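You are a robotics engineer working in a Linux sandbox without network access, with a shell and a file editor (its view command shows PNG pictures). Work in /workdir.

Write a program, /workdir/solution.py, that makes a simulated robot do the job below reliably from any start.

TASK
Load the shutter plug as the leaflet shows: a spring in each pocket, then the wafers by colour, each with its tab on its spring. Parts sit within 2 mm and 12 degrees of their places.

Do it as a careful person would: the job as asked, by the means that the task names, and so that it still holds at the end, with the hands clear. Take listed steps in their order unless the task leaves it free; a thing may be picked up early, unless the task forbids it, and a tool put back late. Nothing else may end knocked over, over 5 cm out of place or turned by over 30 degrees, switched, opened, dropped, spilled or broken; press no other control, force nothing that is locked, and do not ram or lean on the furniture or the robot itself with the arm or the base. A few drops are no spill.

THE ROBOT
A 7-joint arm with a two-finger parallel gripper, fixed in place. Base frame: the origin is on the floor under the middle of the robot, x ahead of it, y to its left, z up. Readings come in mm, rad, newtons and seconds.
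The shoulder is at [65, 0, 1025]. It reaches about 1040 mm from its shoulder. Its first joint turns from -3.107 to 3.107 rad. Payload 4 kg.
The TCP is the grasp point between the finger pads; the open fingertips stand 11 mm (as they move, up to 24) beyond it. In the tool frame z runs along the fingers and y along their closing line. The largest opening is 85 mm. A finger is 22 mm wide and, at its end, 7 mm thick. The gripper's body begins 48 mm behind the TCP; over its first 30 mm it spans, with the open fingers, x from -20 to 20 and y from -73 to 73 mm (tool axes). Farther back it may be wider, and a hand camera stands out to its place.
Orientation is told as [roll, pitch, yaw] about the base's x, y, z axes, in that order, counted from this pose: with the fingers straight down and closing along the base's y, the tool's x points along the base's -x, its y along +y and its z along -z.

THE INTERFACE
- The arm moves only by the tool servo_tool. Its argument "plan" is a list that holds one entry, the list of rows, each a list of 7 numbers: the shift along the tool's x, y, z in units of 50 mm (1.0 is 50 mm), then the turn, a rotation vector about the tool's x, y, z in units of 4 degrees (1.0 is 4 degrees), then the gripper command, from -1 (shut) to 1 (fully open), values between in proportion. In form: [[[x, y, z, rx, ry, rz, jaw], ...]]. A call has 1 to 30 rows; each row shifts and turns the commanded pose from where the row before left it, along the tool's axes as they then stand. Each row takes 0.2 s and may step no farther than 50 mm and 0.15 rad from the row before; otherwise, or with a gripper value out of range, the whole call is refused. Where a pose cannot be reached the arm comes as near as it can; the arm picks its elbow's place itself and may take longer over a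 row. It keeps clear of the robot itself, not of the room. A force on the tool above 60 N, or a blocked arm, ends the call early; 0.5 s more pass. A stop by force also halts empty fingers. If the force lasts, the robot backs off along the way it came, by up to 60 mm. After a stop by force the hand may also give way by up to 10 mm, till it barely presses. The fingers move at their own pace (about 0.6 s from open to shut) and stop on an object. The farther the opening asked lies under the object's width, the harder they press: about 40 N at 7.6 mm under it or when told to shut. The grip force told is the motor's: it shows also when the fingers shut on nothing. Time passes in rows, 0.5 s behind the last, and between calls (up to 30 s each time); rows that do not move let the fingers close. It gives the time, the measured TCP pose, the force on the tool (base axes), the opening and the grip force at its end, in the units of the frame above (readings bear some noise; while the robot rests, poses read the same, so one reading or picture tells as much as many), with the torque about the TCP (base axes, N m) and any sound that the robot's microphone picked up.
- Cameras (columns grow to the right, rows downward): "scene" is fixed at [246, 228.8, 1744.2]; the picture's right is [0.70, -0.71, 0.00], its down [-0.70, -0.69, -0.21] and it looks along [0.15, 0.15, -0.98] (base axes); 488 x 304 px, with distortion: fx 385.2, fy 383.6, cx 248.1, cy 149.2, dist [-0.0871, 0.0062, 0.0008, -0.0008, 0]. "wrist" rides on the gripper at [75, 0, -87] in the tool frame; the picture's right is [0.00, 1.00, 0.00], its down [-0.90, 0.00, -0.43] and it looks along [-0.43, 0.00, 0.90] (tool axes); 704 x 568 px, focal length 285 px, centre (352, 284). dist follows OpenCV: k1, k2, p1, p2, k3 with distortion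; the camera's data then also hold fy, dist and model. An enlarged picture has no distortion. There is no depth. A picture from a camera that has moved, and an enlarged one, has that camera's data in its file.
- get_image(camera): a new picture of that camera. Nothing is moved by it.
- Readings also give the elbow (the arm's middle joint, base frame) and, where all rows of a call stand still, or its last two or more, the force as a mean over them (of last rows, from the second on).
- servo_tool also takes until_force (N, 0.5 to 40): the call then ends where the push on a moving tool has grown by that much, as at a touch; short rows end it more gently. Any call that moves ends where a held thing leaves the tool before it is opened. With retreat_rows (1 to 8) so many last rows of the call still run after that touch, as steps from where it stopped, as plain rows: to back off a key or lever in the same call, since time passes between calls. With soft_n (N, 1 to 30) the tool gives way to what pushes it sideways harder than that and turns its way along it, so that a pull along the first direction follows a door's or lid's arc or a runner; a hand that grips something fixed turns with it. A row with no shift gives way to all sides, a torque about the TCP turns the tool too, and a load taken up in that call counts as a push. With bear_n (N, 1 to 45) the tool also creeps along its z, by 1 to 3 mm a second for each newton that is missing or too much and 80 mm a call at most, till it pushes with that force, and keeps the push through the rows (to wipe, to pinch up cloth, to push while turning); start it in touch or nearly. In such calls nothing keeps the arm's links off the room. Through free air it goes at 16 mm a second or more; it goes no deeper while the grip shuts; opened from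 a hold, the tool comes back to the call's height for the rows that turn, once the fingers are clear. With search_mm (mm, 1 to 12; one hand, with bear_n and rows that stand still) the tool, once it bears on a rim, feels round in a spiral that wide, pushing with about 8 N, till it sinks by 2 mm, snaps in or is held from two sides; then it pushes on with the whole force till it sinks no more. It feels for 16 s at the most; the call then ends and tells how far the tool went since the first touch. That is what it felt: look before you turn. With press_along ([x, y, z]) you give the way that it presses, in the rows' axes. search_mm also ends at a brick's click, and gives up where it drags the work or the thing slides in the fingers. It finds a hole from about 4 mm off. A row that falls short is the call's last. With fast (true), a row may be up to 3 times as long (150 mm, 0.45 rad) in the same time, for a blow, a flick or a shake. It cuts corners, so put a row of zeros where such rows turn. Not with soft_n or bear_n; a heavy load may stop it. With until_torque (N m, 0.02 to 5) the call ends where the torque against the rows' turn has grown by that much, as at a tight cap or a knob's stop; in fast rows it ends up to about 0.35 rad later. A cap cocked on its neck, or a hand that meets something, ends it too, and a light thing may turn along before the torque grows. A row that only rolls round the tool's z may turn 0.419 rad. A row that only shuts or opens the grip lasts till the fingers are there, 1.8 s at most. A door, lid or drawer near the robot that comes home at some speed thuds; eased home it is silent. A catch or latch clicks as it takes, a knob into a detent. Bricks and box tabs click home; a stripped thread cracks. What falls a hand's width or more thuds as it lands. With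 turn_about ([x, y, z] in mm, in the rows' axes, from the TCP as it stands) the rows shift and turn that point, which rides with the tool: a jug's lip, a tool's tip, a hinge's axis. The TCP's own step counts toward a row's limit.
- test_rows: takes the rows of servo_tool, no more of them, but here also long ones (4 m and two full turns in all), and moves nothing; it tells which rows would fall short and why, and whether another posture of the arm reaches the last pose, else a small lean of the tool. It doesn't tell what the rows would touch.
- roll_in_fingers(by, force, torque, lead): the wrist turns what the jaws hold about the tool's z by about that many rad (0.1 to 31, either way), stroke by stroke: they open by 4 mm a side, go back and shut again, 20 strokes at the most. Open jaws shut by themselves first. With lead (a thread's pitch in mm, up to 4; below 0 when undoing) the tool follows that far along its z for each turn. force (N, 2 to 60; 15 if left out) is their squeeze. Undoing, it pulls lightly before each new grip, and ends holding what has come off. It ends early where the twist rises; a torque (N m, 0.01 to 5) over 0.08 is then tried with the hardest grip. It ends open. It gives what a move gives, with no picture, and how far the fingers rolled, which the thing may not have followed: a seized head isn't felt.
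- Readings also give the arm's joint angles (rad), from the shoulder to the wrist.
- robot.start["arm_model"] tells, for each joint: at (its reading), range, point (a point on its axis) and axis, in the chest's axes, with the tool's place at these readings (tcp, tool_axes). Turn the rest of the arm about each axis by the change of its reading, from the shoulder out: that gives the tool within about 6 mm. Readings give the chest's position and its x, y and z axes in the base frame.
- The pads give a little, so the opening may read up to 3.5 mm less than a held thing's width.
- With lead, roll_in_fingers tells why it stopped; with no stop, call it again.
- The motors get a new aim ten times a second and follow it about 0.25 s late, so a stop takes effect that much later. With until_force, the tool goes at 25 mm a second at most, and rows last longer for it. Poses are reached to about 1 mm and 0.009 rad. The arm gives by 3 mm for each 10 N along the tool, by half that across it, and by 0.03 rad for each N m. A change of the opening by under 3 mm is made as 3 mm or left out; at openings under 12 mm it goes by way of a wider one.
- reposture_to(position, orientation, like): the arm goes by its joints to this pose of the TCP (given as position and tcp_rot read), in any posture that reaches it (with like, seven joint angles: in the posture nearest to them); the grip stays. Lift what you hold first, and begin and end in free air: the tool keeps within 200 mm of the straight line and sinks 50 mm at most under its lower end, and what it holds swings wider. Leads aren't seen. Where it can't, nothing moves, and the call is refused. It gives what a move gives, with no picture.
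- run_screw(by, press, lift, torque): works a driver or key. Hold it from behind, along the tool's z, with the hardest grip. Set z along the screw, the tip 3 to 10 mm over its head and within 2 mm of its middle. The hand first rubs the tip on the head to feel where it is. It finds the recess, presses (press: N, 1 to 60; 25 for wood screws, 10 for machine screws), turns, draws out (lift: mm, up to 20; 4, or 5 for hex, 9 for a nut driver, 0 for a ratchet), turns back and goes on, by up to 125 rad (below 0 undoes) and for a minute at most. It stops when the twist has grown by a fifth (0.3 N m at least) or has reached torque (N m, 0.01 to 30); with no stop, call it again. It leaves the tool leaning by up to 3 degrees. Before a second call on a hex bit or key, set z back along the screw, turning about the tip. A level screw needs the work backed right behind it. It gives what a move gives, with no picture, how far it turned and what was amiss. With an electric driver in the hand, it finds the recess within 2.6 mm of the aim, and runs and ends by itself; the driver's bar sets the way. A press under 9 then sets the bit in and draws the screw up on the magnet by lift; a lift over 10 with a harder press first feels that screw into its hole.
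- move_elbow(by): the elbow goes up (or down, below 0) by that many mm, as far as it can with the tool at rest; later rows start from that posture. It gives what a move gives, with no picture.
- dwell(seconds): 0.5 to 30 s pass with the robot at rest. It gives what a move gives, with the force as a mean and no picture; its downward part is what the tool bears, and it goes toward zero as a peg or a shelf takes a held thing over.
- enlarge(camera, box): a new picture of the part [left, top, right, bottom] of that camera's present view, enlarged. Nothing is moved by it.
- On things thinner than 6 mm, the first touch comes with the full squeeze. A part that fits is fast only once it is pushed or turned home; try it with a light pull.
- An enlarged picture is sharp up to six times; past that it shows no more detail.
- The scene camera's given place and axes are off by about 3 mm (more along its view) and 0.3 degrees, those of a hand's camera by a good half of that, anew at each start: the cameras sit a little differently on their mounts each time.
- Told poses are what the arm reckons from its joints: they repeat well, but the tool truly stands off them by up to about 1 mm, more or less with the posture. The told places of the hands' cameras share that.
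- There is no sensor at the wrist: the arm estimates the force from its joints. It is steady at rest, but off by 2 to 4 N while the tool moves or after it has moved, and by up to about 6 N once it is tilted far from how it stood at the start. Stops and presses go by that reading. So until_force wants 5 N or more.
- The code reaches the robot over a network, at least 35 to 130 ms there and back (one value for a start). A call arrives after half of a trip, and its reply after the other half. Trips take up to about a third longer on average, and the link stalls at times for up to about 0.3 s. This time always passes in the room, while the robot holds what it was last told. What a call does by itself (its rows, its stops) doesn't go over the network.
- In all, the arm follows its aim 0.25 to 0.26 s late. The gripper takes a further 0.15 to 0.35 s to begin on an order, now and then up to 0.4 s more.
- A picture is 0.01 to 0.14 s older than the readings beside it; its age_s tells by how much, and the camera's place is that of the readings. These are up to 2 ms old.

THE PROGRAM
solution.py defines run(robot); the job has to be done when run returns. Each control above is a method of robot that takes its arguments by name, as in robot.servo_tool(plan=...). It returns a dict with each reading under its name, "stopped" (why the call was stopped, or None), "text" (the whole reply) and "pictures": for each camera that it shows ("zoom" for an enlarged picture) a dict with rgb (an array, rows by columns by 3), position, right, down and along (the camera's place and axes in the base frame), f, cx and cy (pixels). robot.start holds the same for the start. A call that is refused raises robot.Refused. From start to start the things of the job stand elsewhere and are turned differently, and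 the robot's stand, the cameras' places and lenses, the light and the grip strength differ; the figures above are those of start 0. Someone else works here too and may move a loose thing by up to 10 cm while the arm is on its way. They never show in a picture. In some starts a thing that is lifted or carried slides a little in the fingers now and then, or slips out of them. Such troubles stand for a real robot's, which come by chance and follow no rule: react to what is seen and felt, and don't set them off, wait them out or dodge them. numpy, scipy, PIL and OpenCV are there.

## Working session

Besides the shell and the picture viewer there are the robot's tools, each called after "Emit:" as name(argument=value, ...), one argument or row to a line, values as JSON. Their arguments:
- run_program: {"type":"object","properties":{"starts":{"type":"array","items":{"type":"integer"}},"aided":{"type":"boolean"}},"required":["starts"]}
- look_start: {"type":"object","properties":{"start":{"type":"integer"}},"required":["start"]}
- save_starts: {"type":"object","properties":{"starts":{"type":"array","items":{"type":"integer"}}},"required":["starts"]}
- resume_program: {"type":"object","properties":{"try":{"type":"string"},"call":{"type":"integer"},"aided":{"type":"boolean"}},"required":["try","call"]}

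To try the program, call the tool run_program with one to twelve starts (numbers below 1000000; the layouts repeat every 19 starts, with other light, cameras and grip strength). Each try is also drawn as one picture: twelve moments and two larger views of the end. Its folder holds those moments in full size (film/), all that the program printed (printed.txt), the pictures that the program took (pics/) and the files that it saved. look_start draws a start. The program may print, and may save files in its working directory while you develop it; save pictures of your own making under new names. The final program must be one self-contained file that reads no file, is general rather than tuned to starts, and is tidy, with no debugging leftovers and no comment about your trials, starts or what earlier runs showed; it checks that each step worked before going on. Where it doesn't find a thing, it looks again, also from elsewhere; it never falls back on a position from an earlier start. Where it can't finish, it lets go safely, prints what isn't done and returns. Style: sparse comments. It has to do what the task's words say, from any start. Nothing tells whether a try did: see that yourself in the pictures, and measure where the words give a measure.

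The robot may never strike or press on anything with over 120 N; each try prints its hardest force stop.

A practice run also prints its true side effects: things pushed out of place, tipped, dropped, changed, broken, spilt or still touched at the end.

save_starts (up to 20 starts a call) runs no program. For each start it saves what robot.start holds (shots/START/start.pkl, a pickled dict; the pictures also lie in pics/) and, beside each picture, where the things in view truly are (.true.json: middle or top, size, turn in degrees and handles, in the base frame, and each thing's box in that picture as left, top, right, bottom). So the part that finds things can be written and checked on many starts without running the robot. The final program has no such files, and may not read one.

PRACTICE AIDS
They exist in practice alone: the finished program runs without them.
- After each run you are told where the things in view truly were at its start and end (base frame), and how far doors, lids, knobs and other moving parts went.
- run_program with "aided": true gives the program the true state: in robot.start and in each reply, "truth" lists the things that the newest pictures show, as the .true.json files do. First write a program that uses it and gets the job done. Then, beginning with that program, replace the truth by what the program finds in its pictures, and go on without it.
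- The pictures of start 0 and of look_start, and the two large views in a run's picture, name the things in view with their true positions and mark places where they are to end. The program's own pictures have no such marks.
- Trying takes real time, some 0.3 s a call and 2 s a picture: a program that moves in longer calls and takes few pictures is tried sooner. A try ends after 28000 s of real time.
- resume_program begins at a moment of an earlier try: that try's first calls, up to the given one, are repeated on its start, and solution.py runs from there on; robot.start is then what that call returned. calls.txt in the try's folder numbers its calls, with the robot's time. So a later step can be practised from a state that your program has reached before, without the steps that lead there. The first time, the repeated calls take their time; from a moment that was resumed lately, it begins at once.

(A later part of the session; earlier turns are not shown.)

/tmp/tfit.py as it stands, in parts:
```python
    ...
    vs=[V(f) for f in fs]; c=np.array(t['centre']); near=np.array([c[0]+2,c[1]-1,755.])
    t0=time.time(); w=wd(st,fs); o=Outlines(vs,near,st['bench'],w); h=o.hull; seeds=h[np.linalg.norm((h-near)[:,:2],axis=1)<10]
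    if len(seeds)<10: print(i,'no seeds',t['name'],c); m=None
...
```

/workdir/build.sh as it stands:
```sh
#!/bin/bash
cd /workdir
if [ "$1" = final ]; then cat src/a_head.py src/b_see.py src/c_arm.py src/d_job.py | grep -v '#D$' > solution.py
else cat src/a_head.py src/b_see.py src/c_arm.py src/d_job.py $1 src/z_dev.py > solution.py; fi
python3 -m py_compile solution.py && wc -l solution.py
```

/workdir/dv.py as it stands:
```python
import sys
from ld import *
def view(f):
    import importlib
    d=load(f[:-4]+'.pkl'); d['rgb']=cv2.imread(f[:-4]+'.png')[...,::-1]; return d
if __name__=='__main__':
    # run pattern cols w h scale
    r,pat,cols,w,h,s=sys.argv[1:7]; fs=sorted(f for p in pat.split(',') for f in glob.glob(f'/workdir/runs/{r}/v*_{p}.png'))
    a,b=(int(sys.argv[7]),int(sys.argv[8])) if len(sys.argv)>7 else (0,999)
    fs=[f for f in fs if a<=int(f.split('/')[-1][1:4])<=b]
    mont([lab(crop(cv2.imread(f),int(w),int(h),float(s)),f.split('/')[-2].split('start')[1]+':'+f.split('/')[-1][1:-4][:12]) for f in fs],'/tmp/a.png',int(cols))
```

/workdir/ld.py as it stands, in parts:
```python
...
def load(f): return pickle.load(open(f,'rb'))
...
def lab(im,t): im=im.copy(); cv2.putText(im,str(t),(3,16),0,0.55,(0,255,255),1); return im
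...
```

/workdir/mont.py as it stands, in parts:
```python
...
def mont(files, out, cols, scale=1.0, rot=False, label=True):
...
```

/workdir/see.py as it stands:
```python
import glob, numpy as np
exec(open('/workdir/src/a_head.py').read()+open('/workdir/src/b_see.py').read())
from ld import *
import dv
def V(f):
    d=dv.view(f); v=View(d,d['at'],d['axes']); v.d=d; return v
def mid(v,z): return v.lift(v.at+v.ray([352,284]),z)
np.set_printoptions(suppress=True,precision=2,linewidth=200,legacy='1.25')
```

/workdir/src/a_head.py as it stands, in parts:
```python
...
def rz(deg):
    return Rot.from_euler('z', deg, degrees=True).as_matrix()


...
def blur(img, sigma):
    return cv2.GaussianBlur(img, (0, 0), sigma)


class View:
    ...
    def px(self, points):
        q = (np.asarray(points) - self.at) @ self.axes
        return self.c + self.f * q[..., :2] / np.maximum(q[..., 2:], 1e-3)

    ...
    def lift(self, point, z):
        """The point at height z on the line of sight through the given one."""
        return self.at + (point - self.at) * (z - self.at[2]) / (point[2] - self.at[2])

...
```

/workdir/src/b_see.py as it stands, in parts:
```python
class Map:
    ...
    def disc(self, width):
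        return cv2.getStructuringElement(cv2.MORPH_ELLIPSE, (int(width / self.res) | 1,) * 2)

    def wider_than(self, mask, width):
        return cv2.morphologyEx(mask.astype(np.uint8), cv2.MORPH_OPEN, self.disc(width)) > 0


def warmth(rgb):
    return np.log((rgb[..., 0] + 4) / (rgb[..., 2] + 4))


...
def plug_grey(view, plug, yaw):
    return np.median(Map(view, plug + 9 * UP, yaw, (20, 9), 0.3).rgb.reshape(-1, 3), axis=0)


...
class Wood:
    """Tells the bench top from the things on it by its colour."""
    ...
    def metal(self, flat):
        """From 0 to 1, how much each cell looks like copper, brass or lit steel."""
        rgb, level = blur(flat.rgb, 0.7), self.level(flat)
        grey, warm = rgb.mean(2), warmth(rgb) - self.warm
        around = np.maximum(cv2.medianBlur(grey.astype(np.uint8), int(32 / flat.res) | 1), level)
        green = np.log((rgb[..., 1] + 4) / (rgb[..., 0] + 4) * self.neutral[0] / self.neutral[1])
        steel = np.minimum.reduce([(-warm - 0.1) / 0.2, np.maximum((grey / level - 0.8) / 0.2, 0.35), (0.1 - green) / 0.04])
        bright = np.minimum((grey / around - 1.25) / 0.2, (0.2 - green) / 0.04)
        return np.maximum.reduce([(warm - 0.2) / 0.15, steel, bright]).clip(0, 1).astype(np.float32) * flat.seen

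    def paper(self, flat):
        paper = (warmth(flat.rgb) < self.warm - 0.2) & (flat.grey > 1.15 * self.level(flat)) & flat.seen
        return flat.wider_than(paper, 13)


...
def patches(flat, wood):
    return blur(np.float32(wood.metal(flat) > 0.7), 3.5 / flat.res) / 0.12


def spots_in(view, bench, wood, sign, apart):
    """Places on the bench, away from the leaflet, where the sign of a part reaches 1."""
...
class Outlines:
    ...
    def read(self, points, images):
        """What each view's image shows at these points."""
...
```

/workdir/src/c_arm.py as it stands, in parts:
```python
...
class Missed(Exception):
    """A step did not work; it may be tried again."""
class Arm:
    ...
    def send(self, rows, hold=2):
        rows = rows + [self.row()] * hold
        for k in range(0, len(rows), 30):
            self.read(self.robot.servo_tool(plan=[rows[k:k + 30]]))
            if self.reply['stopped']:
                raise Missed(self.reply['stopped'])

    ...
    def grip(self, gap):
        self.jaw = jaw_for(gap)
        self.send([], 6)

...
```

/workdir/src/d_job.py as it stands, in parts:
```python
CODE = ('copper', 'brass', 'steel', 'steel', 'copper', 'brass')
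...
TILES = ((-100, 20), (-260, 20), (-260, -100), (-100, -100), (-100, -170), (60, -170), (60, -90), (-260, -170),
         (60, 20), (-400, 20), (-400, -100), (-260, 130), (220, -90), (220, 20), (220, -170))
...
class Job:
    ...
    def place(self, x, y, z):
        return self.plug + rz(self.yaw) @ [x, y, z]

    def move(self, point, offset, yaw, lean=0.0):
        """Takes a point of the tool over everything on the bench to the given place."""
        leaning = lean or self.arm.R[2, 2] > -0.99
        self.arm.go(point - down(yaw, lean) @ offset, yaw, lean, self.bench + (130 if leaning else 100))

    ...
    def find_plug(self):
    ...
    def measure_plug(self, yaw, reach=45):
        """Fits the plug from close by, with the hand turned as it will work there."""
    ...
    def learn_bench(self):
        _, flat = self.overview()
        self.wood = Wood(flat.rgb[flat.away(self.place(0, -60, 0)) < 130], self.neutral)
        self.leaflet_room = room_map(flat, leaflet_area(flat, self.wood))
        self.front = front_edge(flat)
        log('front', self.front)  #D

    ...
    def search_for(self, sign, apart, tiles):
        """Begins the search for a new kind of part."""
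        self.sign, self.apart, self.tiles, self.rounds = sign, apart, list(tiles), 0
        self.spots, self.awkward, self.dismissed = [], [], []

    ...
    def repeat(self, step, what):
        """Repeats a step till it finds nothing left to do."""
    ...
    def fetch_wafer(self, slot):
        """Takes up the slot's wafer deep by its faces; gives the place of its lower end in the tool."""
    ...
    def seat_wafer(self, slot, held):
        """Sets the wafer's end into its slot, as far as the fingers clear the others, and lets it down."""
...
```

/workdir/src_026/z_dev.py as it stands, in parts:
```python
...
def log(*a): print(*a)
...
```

View /tmp/a.png

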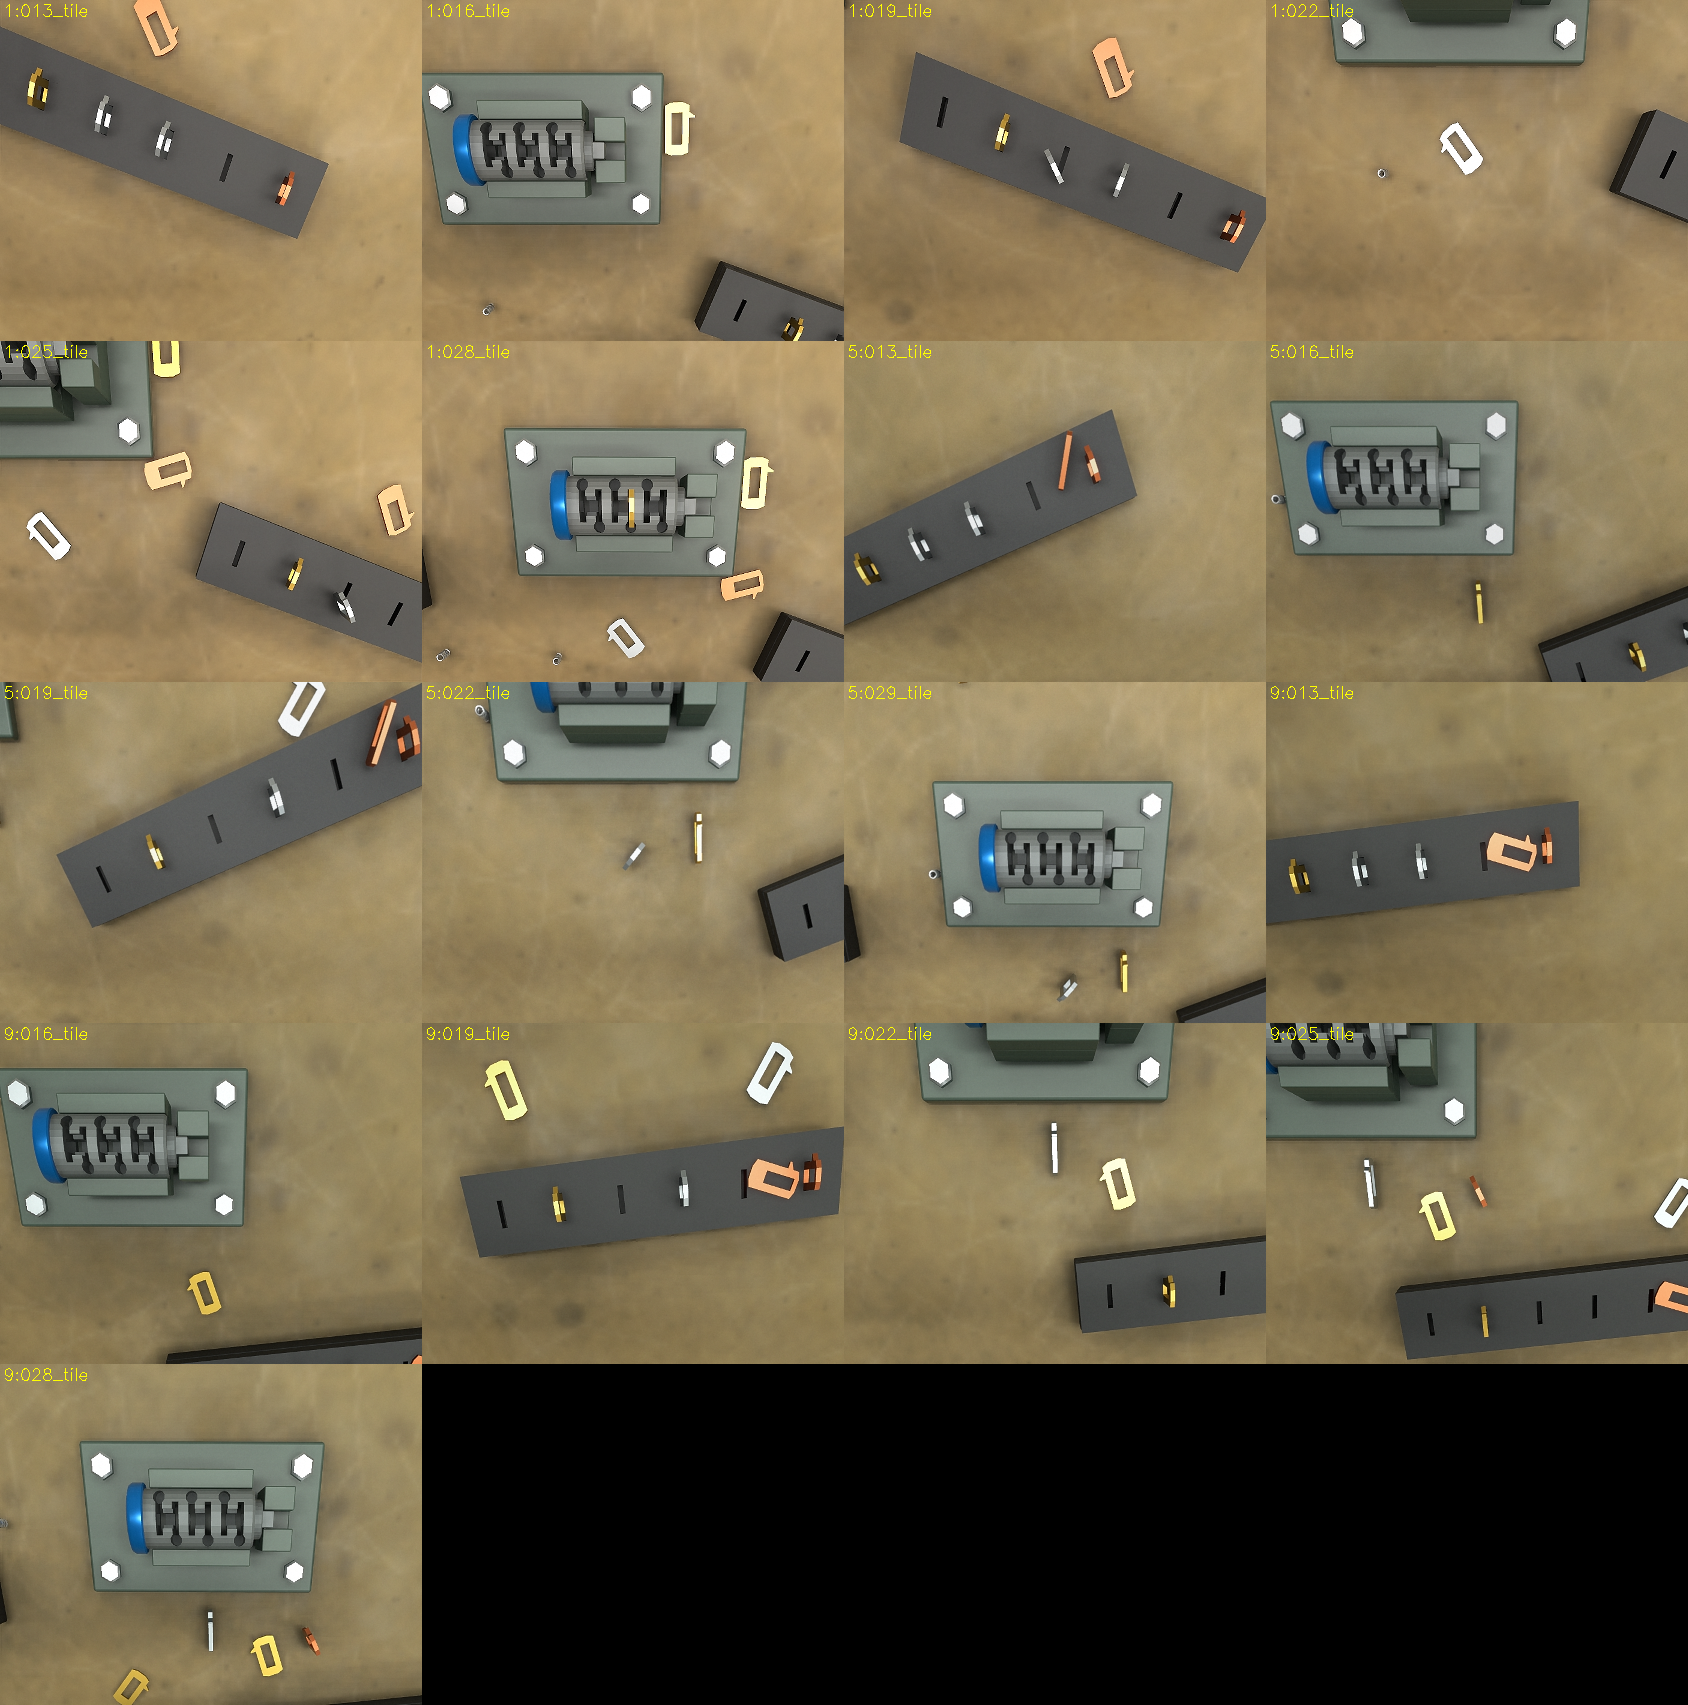

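```bash
cd /workdir && python3 - <<'E'
s=open('src/b_see.py').read()
old=s[s.index("        green = np.log((rgb[..., 1] + 4)"):s.index("    def paper(self, flat):")]
new='''        green = np.log((rgb[..., 1] + 4) / (rgb[..., 0] + 4) * self.neutral[0] / self.neutral[1])
        lit = np.maximum((grey / level - 0.8) / 0.2, 0.35)
        steel = np.minimum.reduce([(-warm - 0.1) / 0.2, lit, (0.1 - green) / 0.04])
        steel *= ~flat.broad((warm < -0.2) & (lit > 0.35), 9)
        bright = np.minimum((grey / around - 1.25) / 0.2, (0.2 - green) / 0.04)
        return np.maximum.reduce([(warm - 0.2) / 0.15, steel, bright]).clip(0, 1).astype(np.float32) * flat.seen

'''
s=s.replace(old,new)
s=s.replace('''

def warmth(rgb):''','''
    def broad(self, mask, width):
        """The parts of a mask that are wider than this, with their fringes."""
        return cv2.dilate(self.wider_than(mask, width).astype(np.uint8), self.disc(width / 2)) > 0


def warmth(rgb):''',1)
s=s.replace('''    return blur(np.float32(wood.metal(flat) > 0.7), 3.5 / flat.res) / 0.12
''','''    metal = wood.metal(flat) > 0.7
    return blur(np.float32(metal & ~flat.broad(metal, 7.5)), 3.5 / flat.res) / 0.12
''')
open('src/b_see.py','w').write(s)
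E
cat > /tmp/t6.py <<'E'
from see import *
import pickle,sys,os
ims=[]
for d in sorted(glob.glob('runs/030_start'+os.environ.get('S','[159]'))):
    st=pickle.load(open(d+'/state.pkl','rb'))
    plug,yaw,bench=st['plug'],st['yaw'],st['bench']
    pv=V(sorted(glob.glob(d+'/v*_plug.png'))[-1])
    w=Wood.__new__(Wood); w.warm,w.grey,w.neutral=st['warm'],st['grey'],plug_grey(pv,plug,yaw)
    for f in sorted(glob.glob(d+'/v*_tile.png')):
        v=V(f); im=v.rgb[...,::-1].astype(np.uint8).copy()
        for s in spots_in(v,bench,w,patches,16):
            oc=(abs((v.lift(s,plug[2]+8)-plug-rz(yaw)@[6.5,0,0])@rz(yaw)[:,:2])<[35.5,18]).all()
            cv2.circle(im,tuple(int(x) for x in v.px(s)),14,(255,0,0) if oc else (0,0,255),2)
        ims.append(lab(cv2.resize(im,None,fx=.5,fy=.5,interpolation=cv2.INTER_AREA),f[13:-9]))
mont(ims[:25],'/tmp/a.png',5)
E
S='[1569]' python3 -c "exec(open('/tmp/t6.py').read())"
```

```text
(no output)
```

View /tmp/a.png

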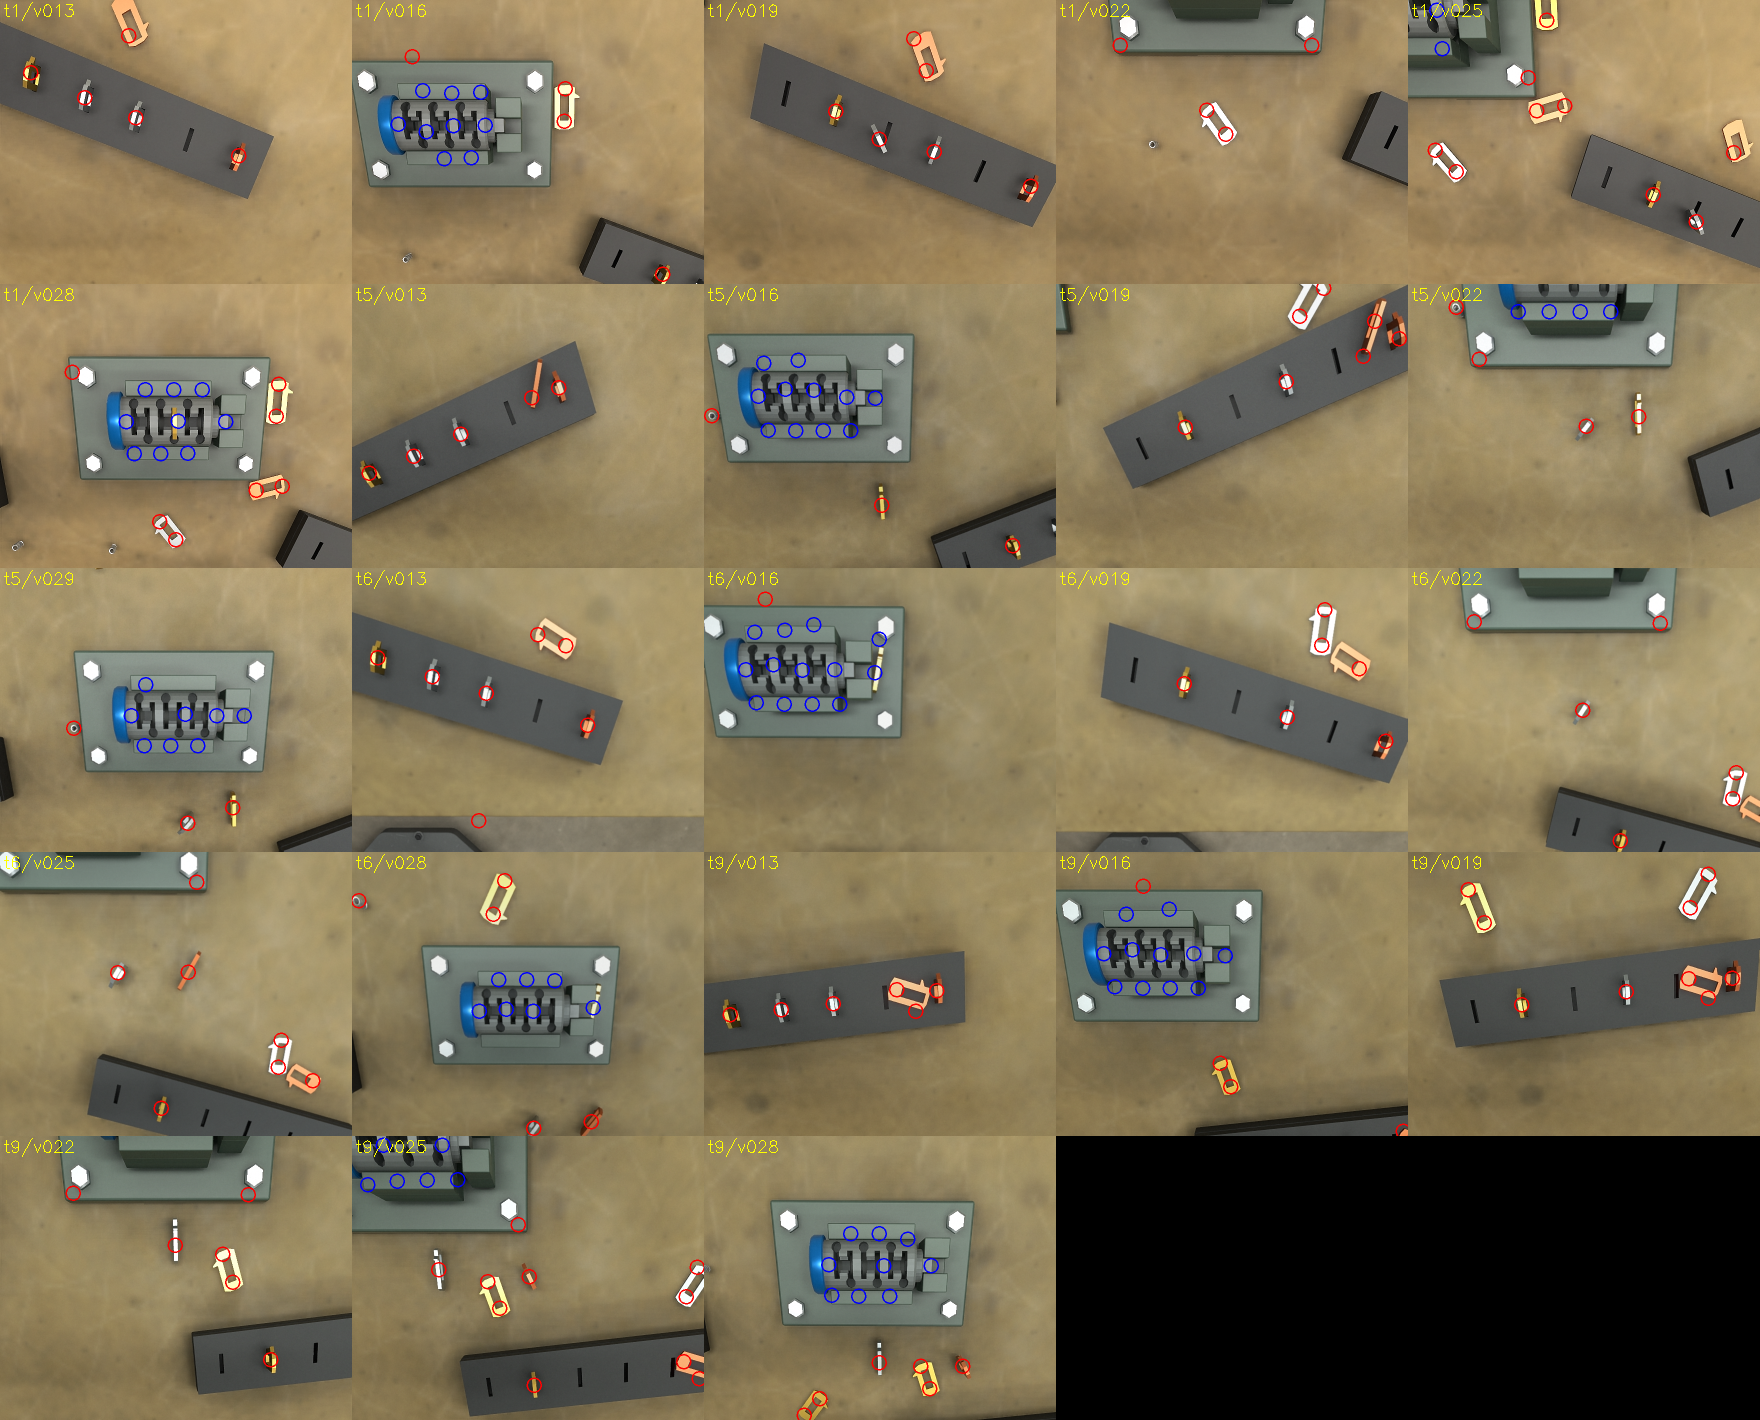

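```bash
cd /workdir && sed -i 's/h=o.hull; /h=o.solid; /' /tmp/tfit.py && python3 -c "import os;exec(open('/tmp/tfit.py').read())" 2>&1 | cut -c1-150
```

```text
0 copper 1 90 | [ 0.2  0.1 -0.2] [-0.04  0.    1.  ] 0.96 586 copper [1.1  0.68] 1.4
1 brass  36 0 | [ 4.2  1.4 -3.1] [ 0.34  0.94 -0.07] 0.76 213 steel [0.14 0.09] 1.3
2 steel  1 90 | [0.2 0.4 0.9] [ 0.02  0.01 -1.  ] 0.97 759 steel [-0.05  0.03] 1.1
3 steel  20 90 | [-0.   0.6  0.4] [ 0.05  0.01 -1.  ] 0.98 740 steel [-0.06  0.03] 1.1
4 copper 1 90 | [-0.  -0.3  0.4] [-0.02  0.02 -1.  ] 0.89 620 copper [1.09 0.66] 1.0
5 brass  1 90 | [-0.4  0.   0.4] [-0.09  0.02  1.  ] 0.93 516 brass [1.   0.27] 1.0
6 copper 23 0 | [-5.5  8.3  0.8] [-0.99  0.13  0.09] 0.97 404 copper [1.43 0.8 ] 1.0
7 brass  1 90 | [ 1.2 -0.6  0.9] [-0.03 -0.02  1.  ] 0.93 593 brass [1.01 0.27] 1.1
8 steel  11 0 | [ 0.8 -0.4  1.6] [ 0.08  1.   -0.  ] 0.86 77 steel [-0.01  0.06] 1.1
9 steel  1 90 | [ 0.3 -0.1  1.4] [-0.01  0.01 -1.  ] 0.95 625 steel [0.03 0.08] 1.1
10 copper 25 79 | [ 0.2 -1.   1. ] [-0.98  0.19 -0.03] 0.99 766 copper [1.13 0.69] 1.1
11 brass  7 90 | [ 0.2 -0.1  0.9] [ 1.   -0.01 -0.04] 0.99 479 brass [1.07 0.32] 1.0
12 copper 6 79 | [0.1 1.  0.9] [-0.98  0.19 -0.02] 1.0 784 copper [1.17 0.72] 0.9
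13 brass  1 90 | [0.3 0.5 1.1] [-0.06 -0.04 -1.  ] 0.97 770 brass [0.97 0.28] 1.0
14 steel  11 0 | [-0.4  0.8  1.5] [0.03 1.   0.  ] 0.85 92 steel [-0.04  0.05] 1.0
15 steel  1 90 | [-0.3  0.8  1.3] [ 0.02 -0.01 -1.  ] 0.97 680 steel [-0.01  0.07] 1.0
16 copper 1 90 | [0.3 0.3 0.5] [-0.12  0.04 -0.99] 0.97 798 copper [1.08 0.65] 1.0
17 brass  15 90 | [-1.   1.6 -3.4] [-0.99  0.07 -0.07] 0.82 250 brass [0.84 0.09] 1.1
18 copper 11 0 | [0.7 0.2 1. ] [0.01 1.   0.01] 1.0 701 copper [1.14 0.71] 1.1
19 brass  1 90 | [-0.1  0.6  1.1] [-0.09  0.03  1.  ] 0.94 704 brass [1.03 0.29] 1.0
20 steel  7 90 | [ 0.6 -0.2  1.8] [1.   0.03 0.02] 0.93 156 steel [-0.03  0.05] 1.0
21 steel  1 90 | [ 0.6 -0.3  1.3] [-0.14  0.02  0.99] 0.97 673 steel [-0.03  0.06] 1.0
22 copper 20 90 | [0.4 0.5 0.9] [-0.04 -0.   -1.  ] 0.98 974 copper [1.07 0.65] 1.2
23 brass  1 90 | [ 0.4 -0.   1. ] [-0.01 -0.02 -1.  ] 0.97 732 brass [1.05 0.29] 1.1
24 copper 6 79 | [0.2 0.4 0.2] [-0.99  0.17 -0.01] 0.94 427 copper [1.08 0.63] 1.1
25 brass  1 90 | [0.1 0.7 0.6] [-0.04 -0.03 -1.  ] 0.87 457 brass [0.86 0.22] 1.1
26 steel  7 90 | [0.7 0.4 1.9] [1.   0.05 0.02] 0.94 215 steel [-0.01  0.05] 1.2
27 steel  1 90 | [0.9 0.9 1.4] [-0.09 -0.    1.  ] 0.97 733 steel [-0.01  0.05] 1.2
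28 copper 20 90 | [ 0.7  0.2 -0.5] [0.08 0.   1.  ] 0.85 536 copper [1.04 0.62] 1.0
29 brass  1 90 | [0.4 1.  0.6] [-0.02  0.   -1.  ] 0.92 494 brass [0.78 0.19] 1.1
30 copper 11 0 | [-0.2 -0.3  0.2] [0.01 1.   0.02] 1.0 813 copper [1.15 0.69] 1.1
31 brass  1 90 | [-0.  -0.5  0.2] [-0.04 -0.03  1.  ] 0.97 647 brass [0.95 0.29] 1.1
32 steel  20 90 | [-0.6  0.1  0.8] [0.03 0.01 1.  ] 0.99 891 steel [-0.04  0.05] 1.1
33 copper 20 90 | [ 0.5 -0.3  0.6] [-0.01 -0.02  1.  ] 0.98 1191 copper [1.1  0.67] 1.1
34 brass  5 106 | [ 0.3  0.  -0.3] [-0.29 -0.28  0.92] 0.97 1144 brass [1.17 0.31] 1.1
35 copper 11 0 | [-0.3  0.1  0.4] [ 0.01  1.   -0.02] 1.0 860 copper [1.24 0.73] 1.1
36 brass  1 90 | [ 0.1 -0.3  0.7] [ 0.04 -0.02  1.  ] 0.97 842 brass [1.04 0.28] 1.1
37 steel  1 90 | [0.1 0.7 1.6] [-0.01  0.   -1.  ] 0.97 871 steel [-0.05  0.04] 1.0
38 copper 20 90 | [ 0.3 -0.2  0.7] [-0.03  0.03  1.  ] 0.98 1232 copper [1.13 0.7 ] 1.1
39 brass  1 90 | [ 0.  -0.1  1.1] [-0.05 -0.06  1.  ] 0.97 917 brass [1.04 0.27] 1.0
40 copper 6 79 | [-0.2  0.5  0.6] [-0.99  0.15  0.04] 1.0 641 copper [1.07 0.65] 1.1
41 brass  1 90 | [-0.   0.6  1. ] [ 0.   -0.03 -1.  ] 0.96 833 brass [1.   0.25] 0.8
42 steel  7 90 | [0.  0.8 1.7] [ 1.    0.02 -0.02] 0.93 221 steel [-0.03  0.05] 0.9
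43 steel  20 90 | [-0.5  1.   1.1] [-0.   -0.01 -1.  ] 0.98 954 steel [-0.04  0.05] 0.9
44 copper 30 0 | [-0.3  0.9  0.7] [-0.    1.    0.01] 1.0 577 copper [1.21 0.71] 0.8
45 brass  7 90 | [0.2 0.7 0.6] [ 1.   -0.02  0.03] 0.99 503 brass [1.08 0.3 ] 0.8
```

```bash
cd /workdir && cat > src/x_drop.py <<'E'

def work(self):
    a = self.arm
    self.find_plug(); self.learn_bench(); self.measure_plug(self.yaw - 90)
    self.search_for(patches, 16, sorted(TILES, key=lambda tile: np.hypot(tile[0] - 100, tile[1] + 60)))
    rng = np.random.default_rng(int(abs(self.plug[0] * 100)))
    for slot in range(4):
        state = dict(dropped=False)
        def step():
            held = self.fetch_wafer(slot)
            if not state['dropped']:
                state['dropped'] = True
                here = a.p.copy(); rack = self.rack[0] if self.rack else here
                spot = [here, self.place(40, -24, 0), here, self.place(10, -70, 0), (rack + self.plug) / 2][rng.integers(5)]
                spot = np.append(spot[:2] + rng.uniform(-8, 8, 2), self.bench + rng.uniform(52, 66))
                self.move(spot, held, self.yaw - 90 + rng.uniform(-60, 60), rng.choice([0, 6])); a.grip(14); a.send([], 4)
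                log('DROPPED', slot, CODE[slot], (spot - self.plug) @ rz(self.yaw), a.reply['t'])
                a.jaw = -1; a.send([], 4)
                raise Missed('dropped on purpose')
            self.seat_wafer(slot, held)
            log('SEATED', slot, a.reply['t'])
            return False
        self.repeat(step, 'wafers')
Job.work = work
E
./build.sh src/x_drop.py
```

```text
1520 solution.py
```

Emit:
run_program(
  starts=[1,5,6,9,11,14],
)

```text
start 1: the program ran to its end; ended at 303 s after 222 calls; force stops 0; side effects: none; picture: runs/031_start1/film.png
truly, at the start (base frame, mm): brass wafer middle [490.0, 280.0, 763.0], turned -65.0 degrees; steel wafer middle [514.0, 229.0, 763.0], turned -65.0 degrees; steel wafer middle [502.0, 254.0, 763.0], turned -65.0 degrees; brass wafer middle [478.0, 305.0, 763.0], turned -65.0 degrees; spring holder middle [318.0, 523.0, 750.0], turned -45.0 degrees; shutter plug middle [460.0, 424.0, 776.0], turned -45.0 degrees; wafer holder middle [507.0, 241.0, 749.0], turned -65.0 degrees
truly, at the end (base frame, mm): copper wafer middle [371.0, 360.0, 748.0], turned -135.0 degrees; brass wafer middle [490.0, 279.0, 763.0], turned -65.0 degrees; steel wafer middle [514.0, 229.0, 763.0], turned -65.0 degrees; steel wafer middle [502.0, 254.0, 763.0], turned -65.0 degrees; copper wafer middle [384.0, 350.0, 741.0], turned -128.0 degrees; brass wafer middle [472.0, 297.0, 770.0], turned 157.0 degrees; shutter plug middle [460.0, 424.0, 776.0], turned -45.0 degrees; wafer holder middle [507.0, 241.0, 749.0], turned -65.0 degrees; spring holder middle [318.0, 523.0, 750.0], turned -45.0 degrees; leaflet middle [656.0, 551.0, 873.0], turned -28.0 degrees
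CRASH

start 5: the program ran to its end; ended at 251 s after 186 calls; force stops 0; side effects: none; picture: runs/031_start5/film.png
truly, at the start (base frame, mm): wafer spring middle [367.0, 575.0, 746.0], turned -89.0 degrees; copper wafer middle [696.0, 278.0, 763.0], turned -23.0 degrees; brass wafer middle [593.0, 322.0, 763.0], turned -23.0 degrees; wafer spring middle [478.0, 631.0, 746.0], turned 155.0 degrees; steel wafer middle [645.0, 300.0, 763.0], turned -23.0 degrees; steel wafer middle [619.0, 311.0, 763.0], turned -23.0 degrees; copper wafer middle [671.0, 289.0, 763.0], turned -23.0 degrees; brass wafer middle [568.0, 333.0, 763.0], turned -23.0 degrees; wafer holder middle [632.0, 305.0, 749.0], turned -23.0 degrees; shutter plug middle [566.0, 460.0, 776.0], turned -45.0 degrees; spring holder middle [424.0, 559.0, 750.0], turned -45.0 degrees
truly, at the end (base frame, mm): copper wafer middle [489.0, 380.0, 751.0], turned -135.0 degrees; brass wafer middle [593.0, 322.0, 763.0], turned -23.0 degrees; wafer spring middle [478.0, 631.0, 746.0], turned 155.0 degrees; steel wafer middle [645.0, 300.0, 763.0], turned -23.0 degrees; steel wafer middle [619.0, 311.0, 763.0], turned -23.0 degrees; copper wafer middle [715.0, 352.0, 741.0], turned 112.0 degrees; brass wafer middle [636.0, 388.0, 747.0], turned 123.0 degrees; shutter plug middle [566.0, 460.0, 776.0], turned -45.0 degrees; wafer holder middle [631.0, 305.0, 749.0], turned -23.0 degrees; spring holder middle [424.0, 559.0, 750.0], turned -45.0 degrees; leaflet middle [748.0, 660.0, 873.0], turned -43.0 degrees
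CRASH

start 6: the program ran to its end; ended at 371 s after 259 calls; force stops 0; side effects: none; picture: runs/031_start6/film.png
truly, at the start (base frame, mm): brass wafer middle [522.0, 232.0, 763.0], turned -61.0 degrees; brass wafer middle [509.0, 256.0, 763.0], turned -61.0 degrees; spring holder middle [460.0, 453.0, 750.0], turned -45.0 degrees
truly, at the end (base frame, mm): copper wafer middle [577.0, 134.0, 763.0], turned -61.0 degrees; wafer spring middle [478.0, 516.0, 746.0], turned 160.0 degrees; brass wafer middle [522.0, 232.0, 763.0], turned -61.0 degrees; steel wafer middle [550.0, 183.0, 763.0], turned -61.0 degrees; steel wafer middle [476.0, 169.0, 747.0], turned -56.0 degrees; copper wafer middle [587.0, 252.0, 746.0], turned 45.0 degrees; brass wafer middle [593.0, 359.0, 776.0], turned 136.0 degrees; shutter plug middle [601.0, 353.0, 776.0], turned -45.0 degrees; wafer holder middle [541.0, 195.0, 749.0], turned -61.0 degrees; spring holder middle [460.0, 453.0, 750.0], turned -45.0 degrees; leaflet middle [763.0, 583.0, 873.0], turned -38.0 degrees
CRASH

start 9: the program ran to its end; ended at 245 s after 170 calls; force stops 0; side effects: none; picture: runs/031_start9/film.png
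truly, at the start (base frame, mm): copper wafer middle [524.0, 286.0, 763.0], turned -39.0 degrees; brass wafer middle [437.0, 356.0, 763.0], turned -39.0 degrees
truly, at the end (base frame, mm): wafer spring middle [365.0, 634.0, 746.0], turned 122.0 degrees; copper wafer middle [545.0, 269.0, 763.0], turned -39.0 degrees; brass wafer middle [458.0, 339.0, 763.0], turned -39.0 degrees; steel wafer middle [502.0, 304.0, 763.0], turned -39.0 degrees; steel wafer middle [480.0, 322.0, 763.0], turned -39.0 degrees; copper wafer middle [484.0, 473.0, 776.0], turned -45.0 degrees; brass wafer middle [464.0, 381.0, 751.0], turned 141.0 degrees; shutter plug middle [495.0, 460.0, 776.0], turned -45.0 degrees; wafer holder middle [490.0, 312.0, 749.0], turned -39.0 degrees; spring holder middle [354.0, 559.0, 750.0], turned -45.0 degrees; leaflet middle [571.0, 711.0, 873.0], turned -45.0 degrees
CRASH

start 11: the program ran to its end; ended at 247 s after 192 calls; force stops 0; side effects: none; picture: runs/031_start11/film.png
truly, at the start (base frame, mm): copper wafer middle [522.0, 134.0, 763.0], turned -18.0 degrees; spring holder middle [283.0, 488.0, 750.0], turned -45.0 degrees
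truly, at the end (base frame, mm): wafer spring middle [264.0, 587.0, 746.0], turned 82.0 degrees; copper wafer middle [349.0, 309.0, 751.0], turned -135.0 degrees; brass wafer middle [415.0, 168.0, 763.0], turned -18.0 degrees; steel wafer middle [468.0, 150.0, 763.0], turned -18.0 degrees; steel wafer middle [442.0, 159.0, 763.0], turned -18.0 degrees; copper wafer middle [504.0, 140.0, 760.0], turned 62.0 degrees; brass wafer middle [454.0, 286.0, 747.0], turned 123.0 degrees; shutter plug middle [424.0, 389.0, 776.0], turned -45.0 degrees; spring holder middle [283.0, 488.0, 750.0], turned -45.0 degrees; wafer holder middle [455.0, 153.0, 749.0], turned -18.0 degrees; leaflet middle [565.0, 588.0, 873.0], turned -53.0 degrees
CRASH

start 14: the program ran to its end; ended at 333 s after 225 calls; force stops 0; side effects: none; picture: runs/031_start14/film.png
truly, at the start (base frame, mm): brass wafer middle [379.0, 256.0, 763.0], turned -29.0 degrees; spring holder middle [319.0, 456.0, 750.0], turned -45.0 degrees; shutter plug middle [460.0, 354.0, 776.0], turned -45.0 degrees; wafer holder middle [440.0, 221.0, 749.0], turned -29.0 degrees
truly, at the end (base frame, mm): copper wafer middle [502.0, 188.0, 763.0], turned -29.0 degrees; brass wafer middle [404.0, 243.0, 763.0], turned -29.0 degrees; steel wafer middle [453.0, 215.0, 763.0], turned -29.0 degrees; wafer spring middle [397.0, 512.0, 746.0], turned 24.0 degrees; steel wafer middle [428.0, 229.0, 763.0], turned -29.0 degrees; copper wafer middle [449.0, 366.0, 776.0], turned -46.0 degrees; brass wafer middle [391.0, 302.0, 746.0], turned 170.0 degrees; shutter plug middle [460.0, 353.0, 776.0], turned -45.0 degrees; wafer holder middle [440.0, 221.0, 749.0], turned -29.0 degrees;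 spring holder middle [319.0, 456.0, 750.0], turned -45.0 degrees; leaflet middle [584.0, 556.0, 873.0], turned -43.0 degrees
CRASH
```

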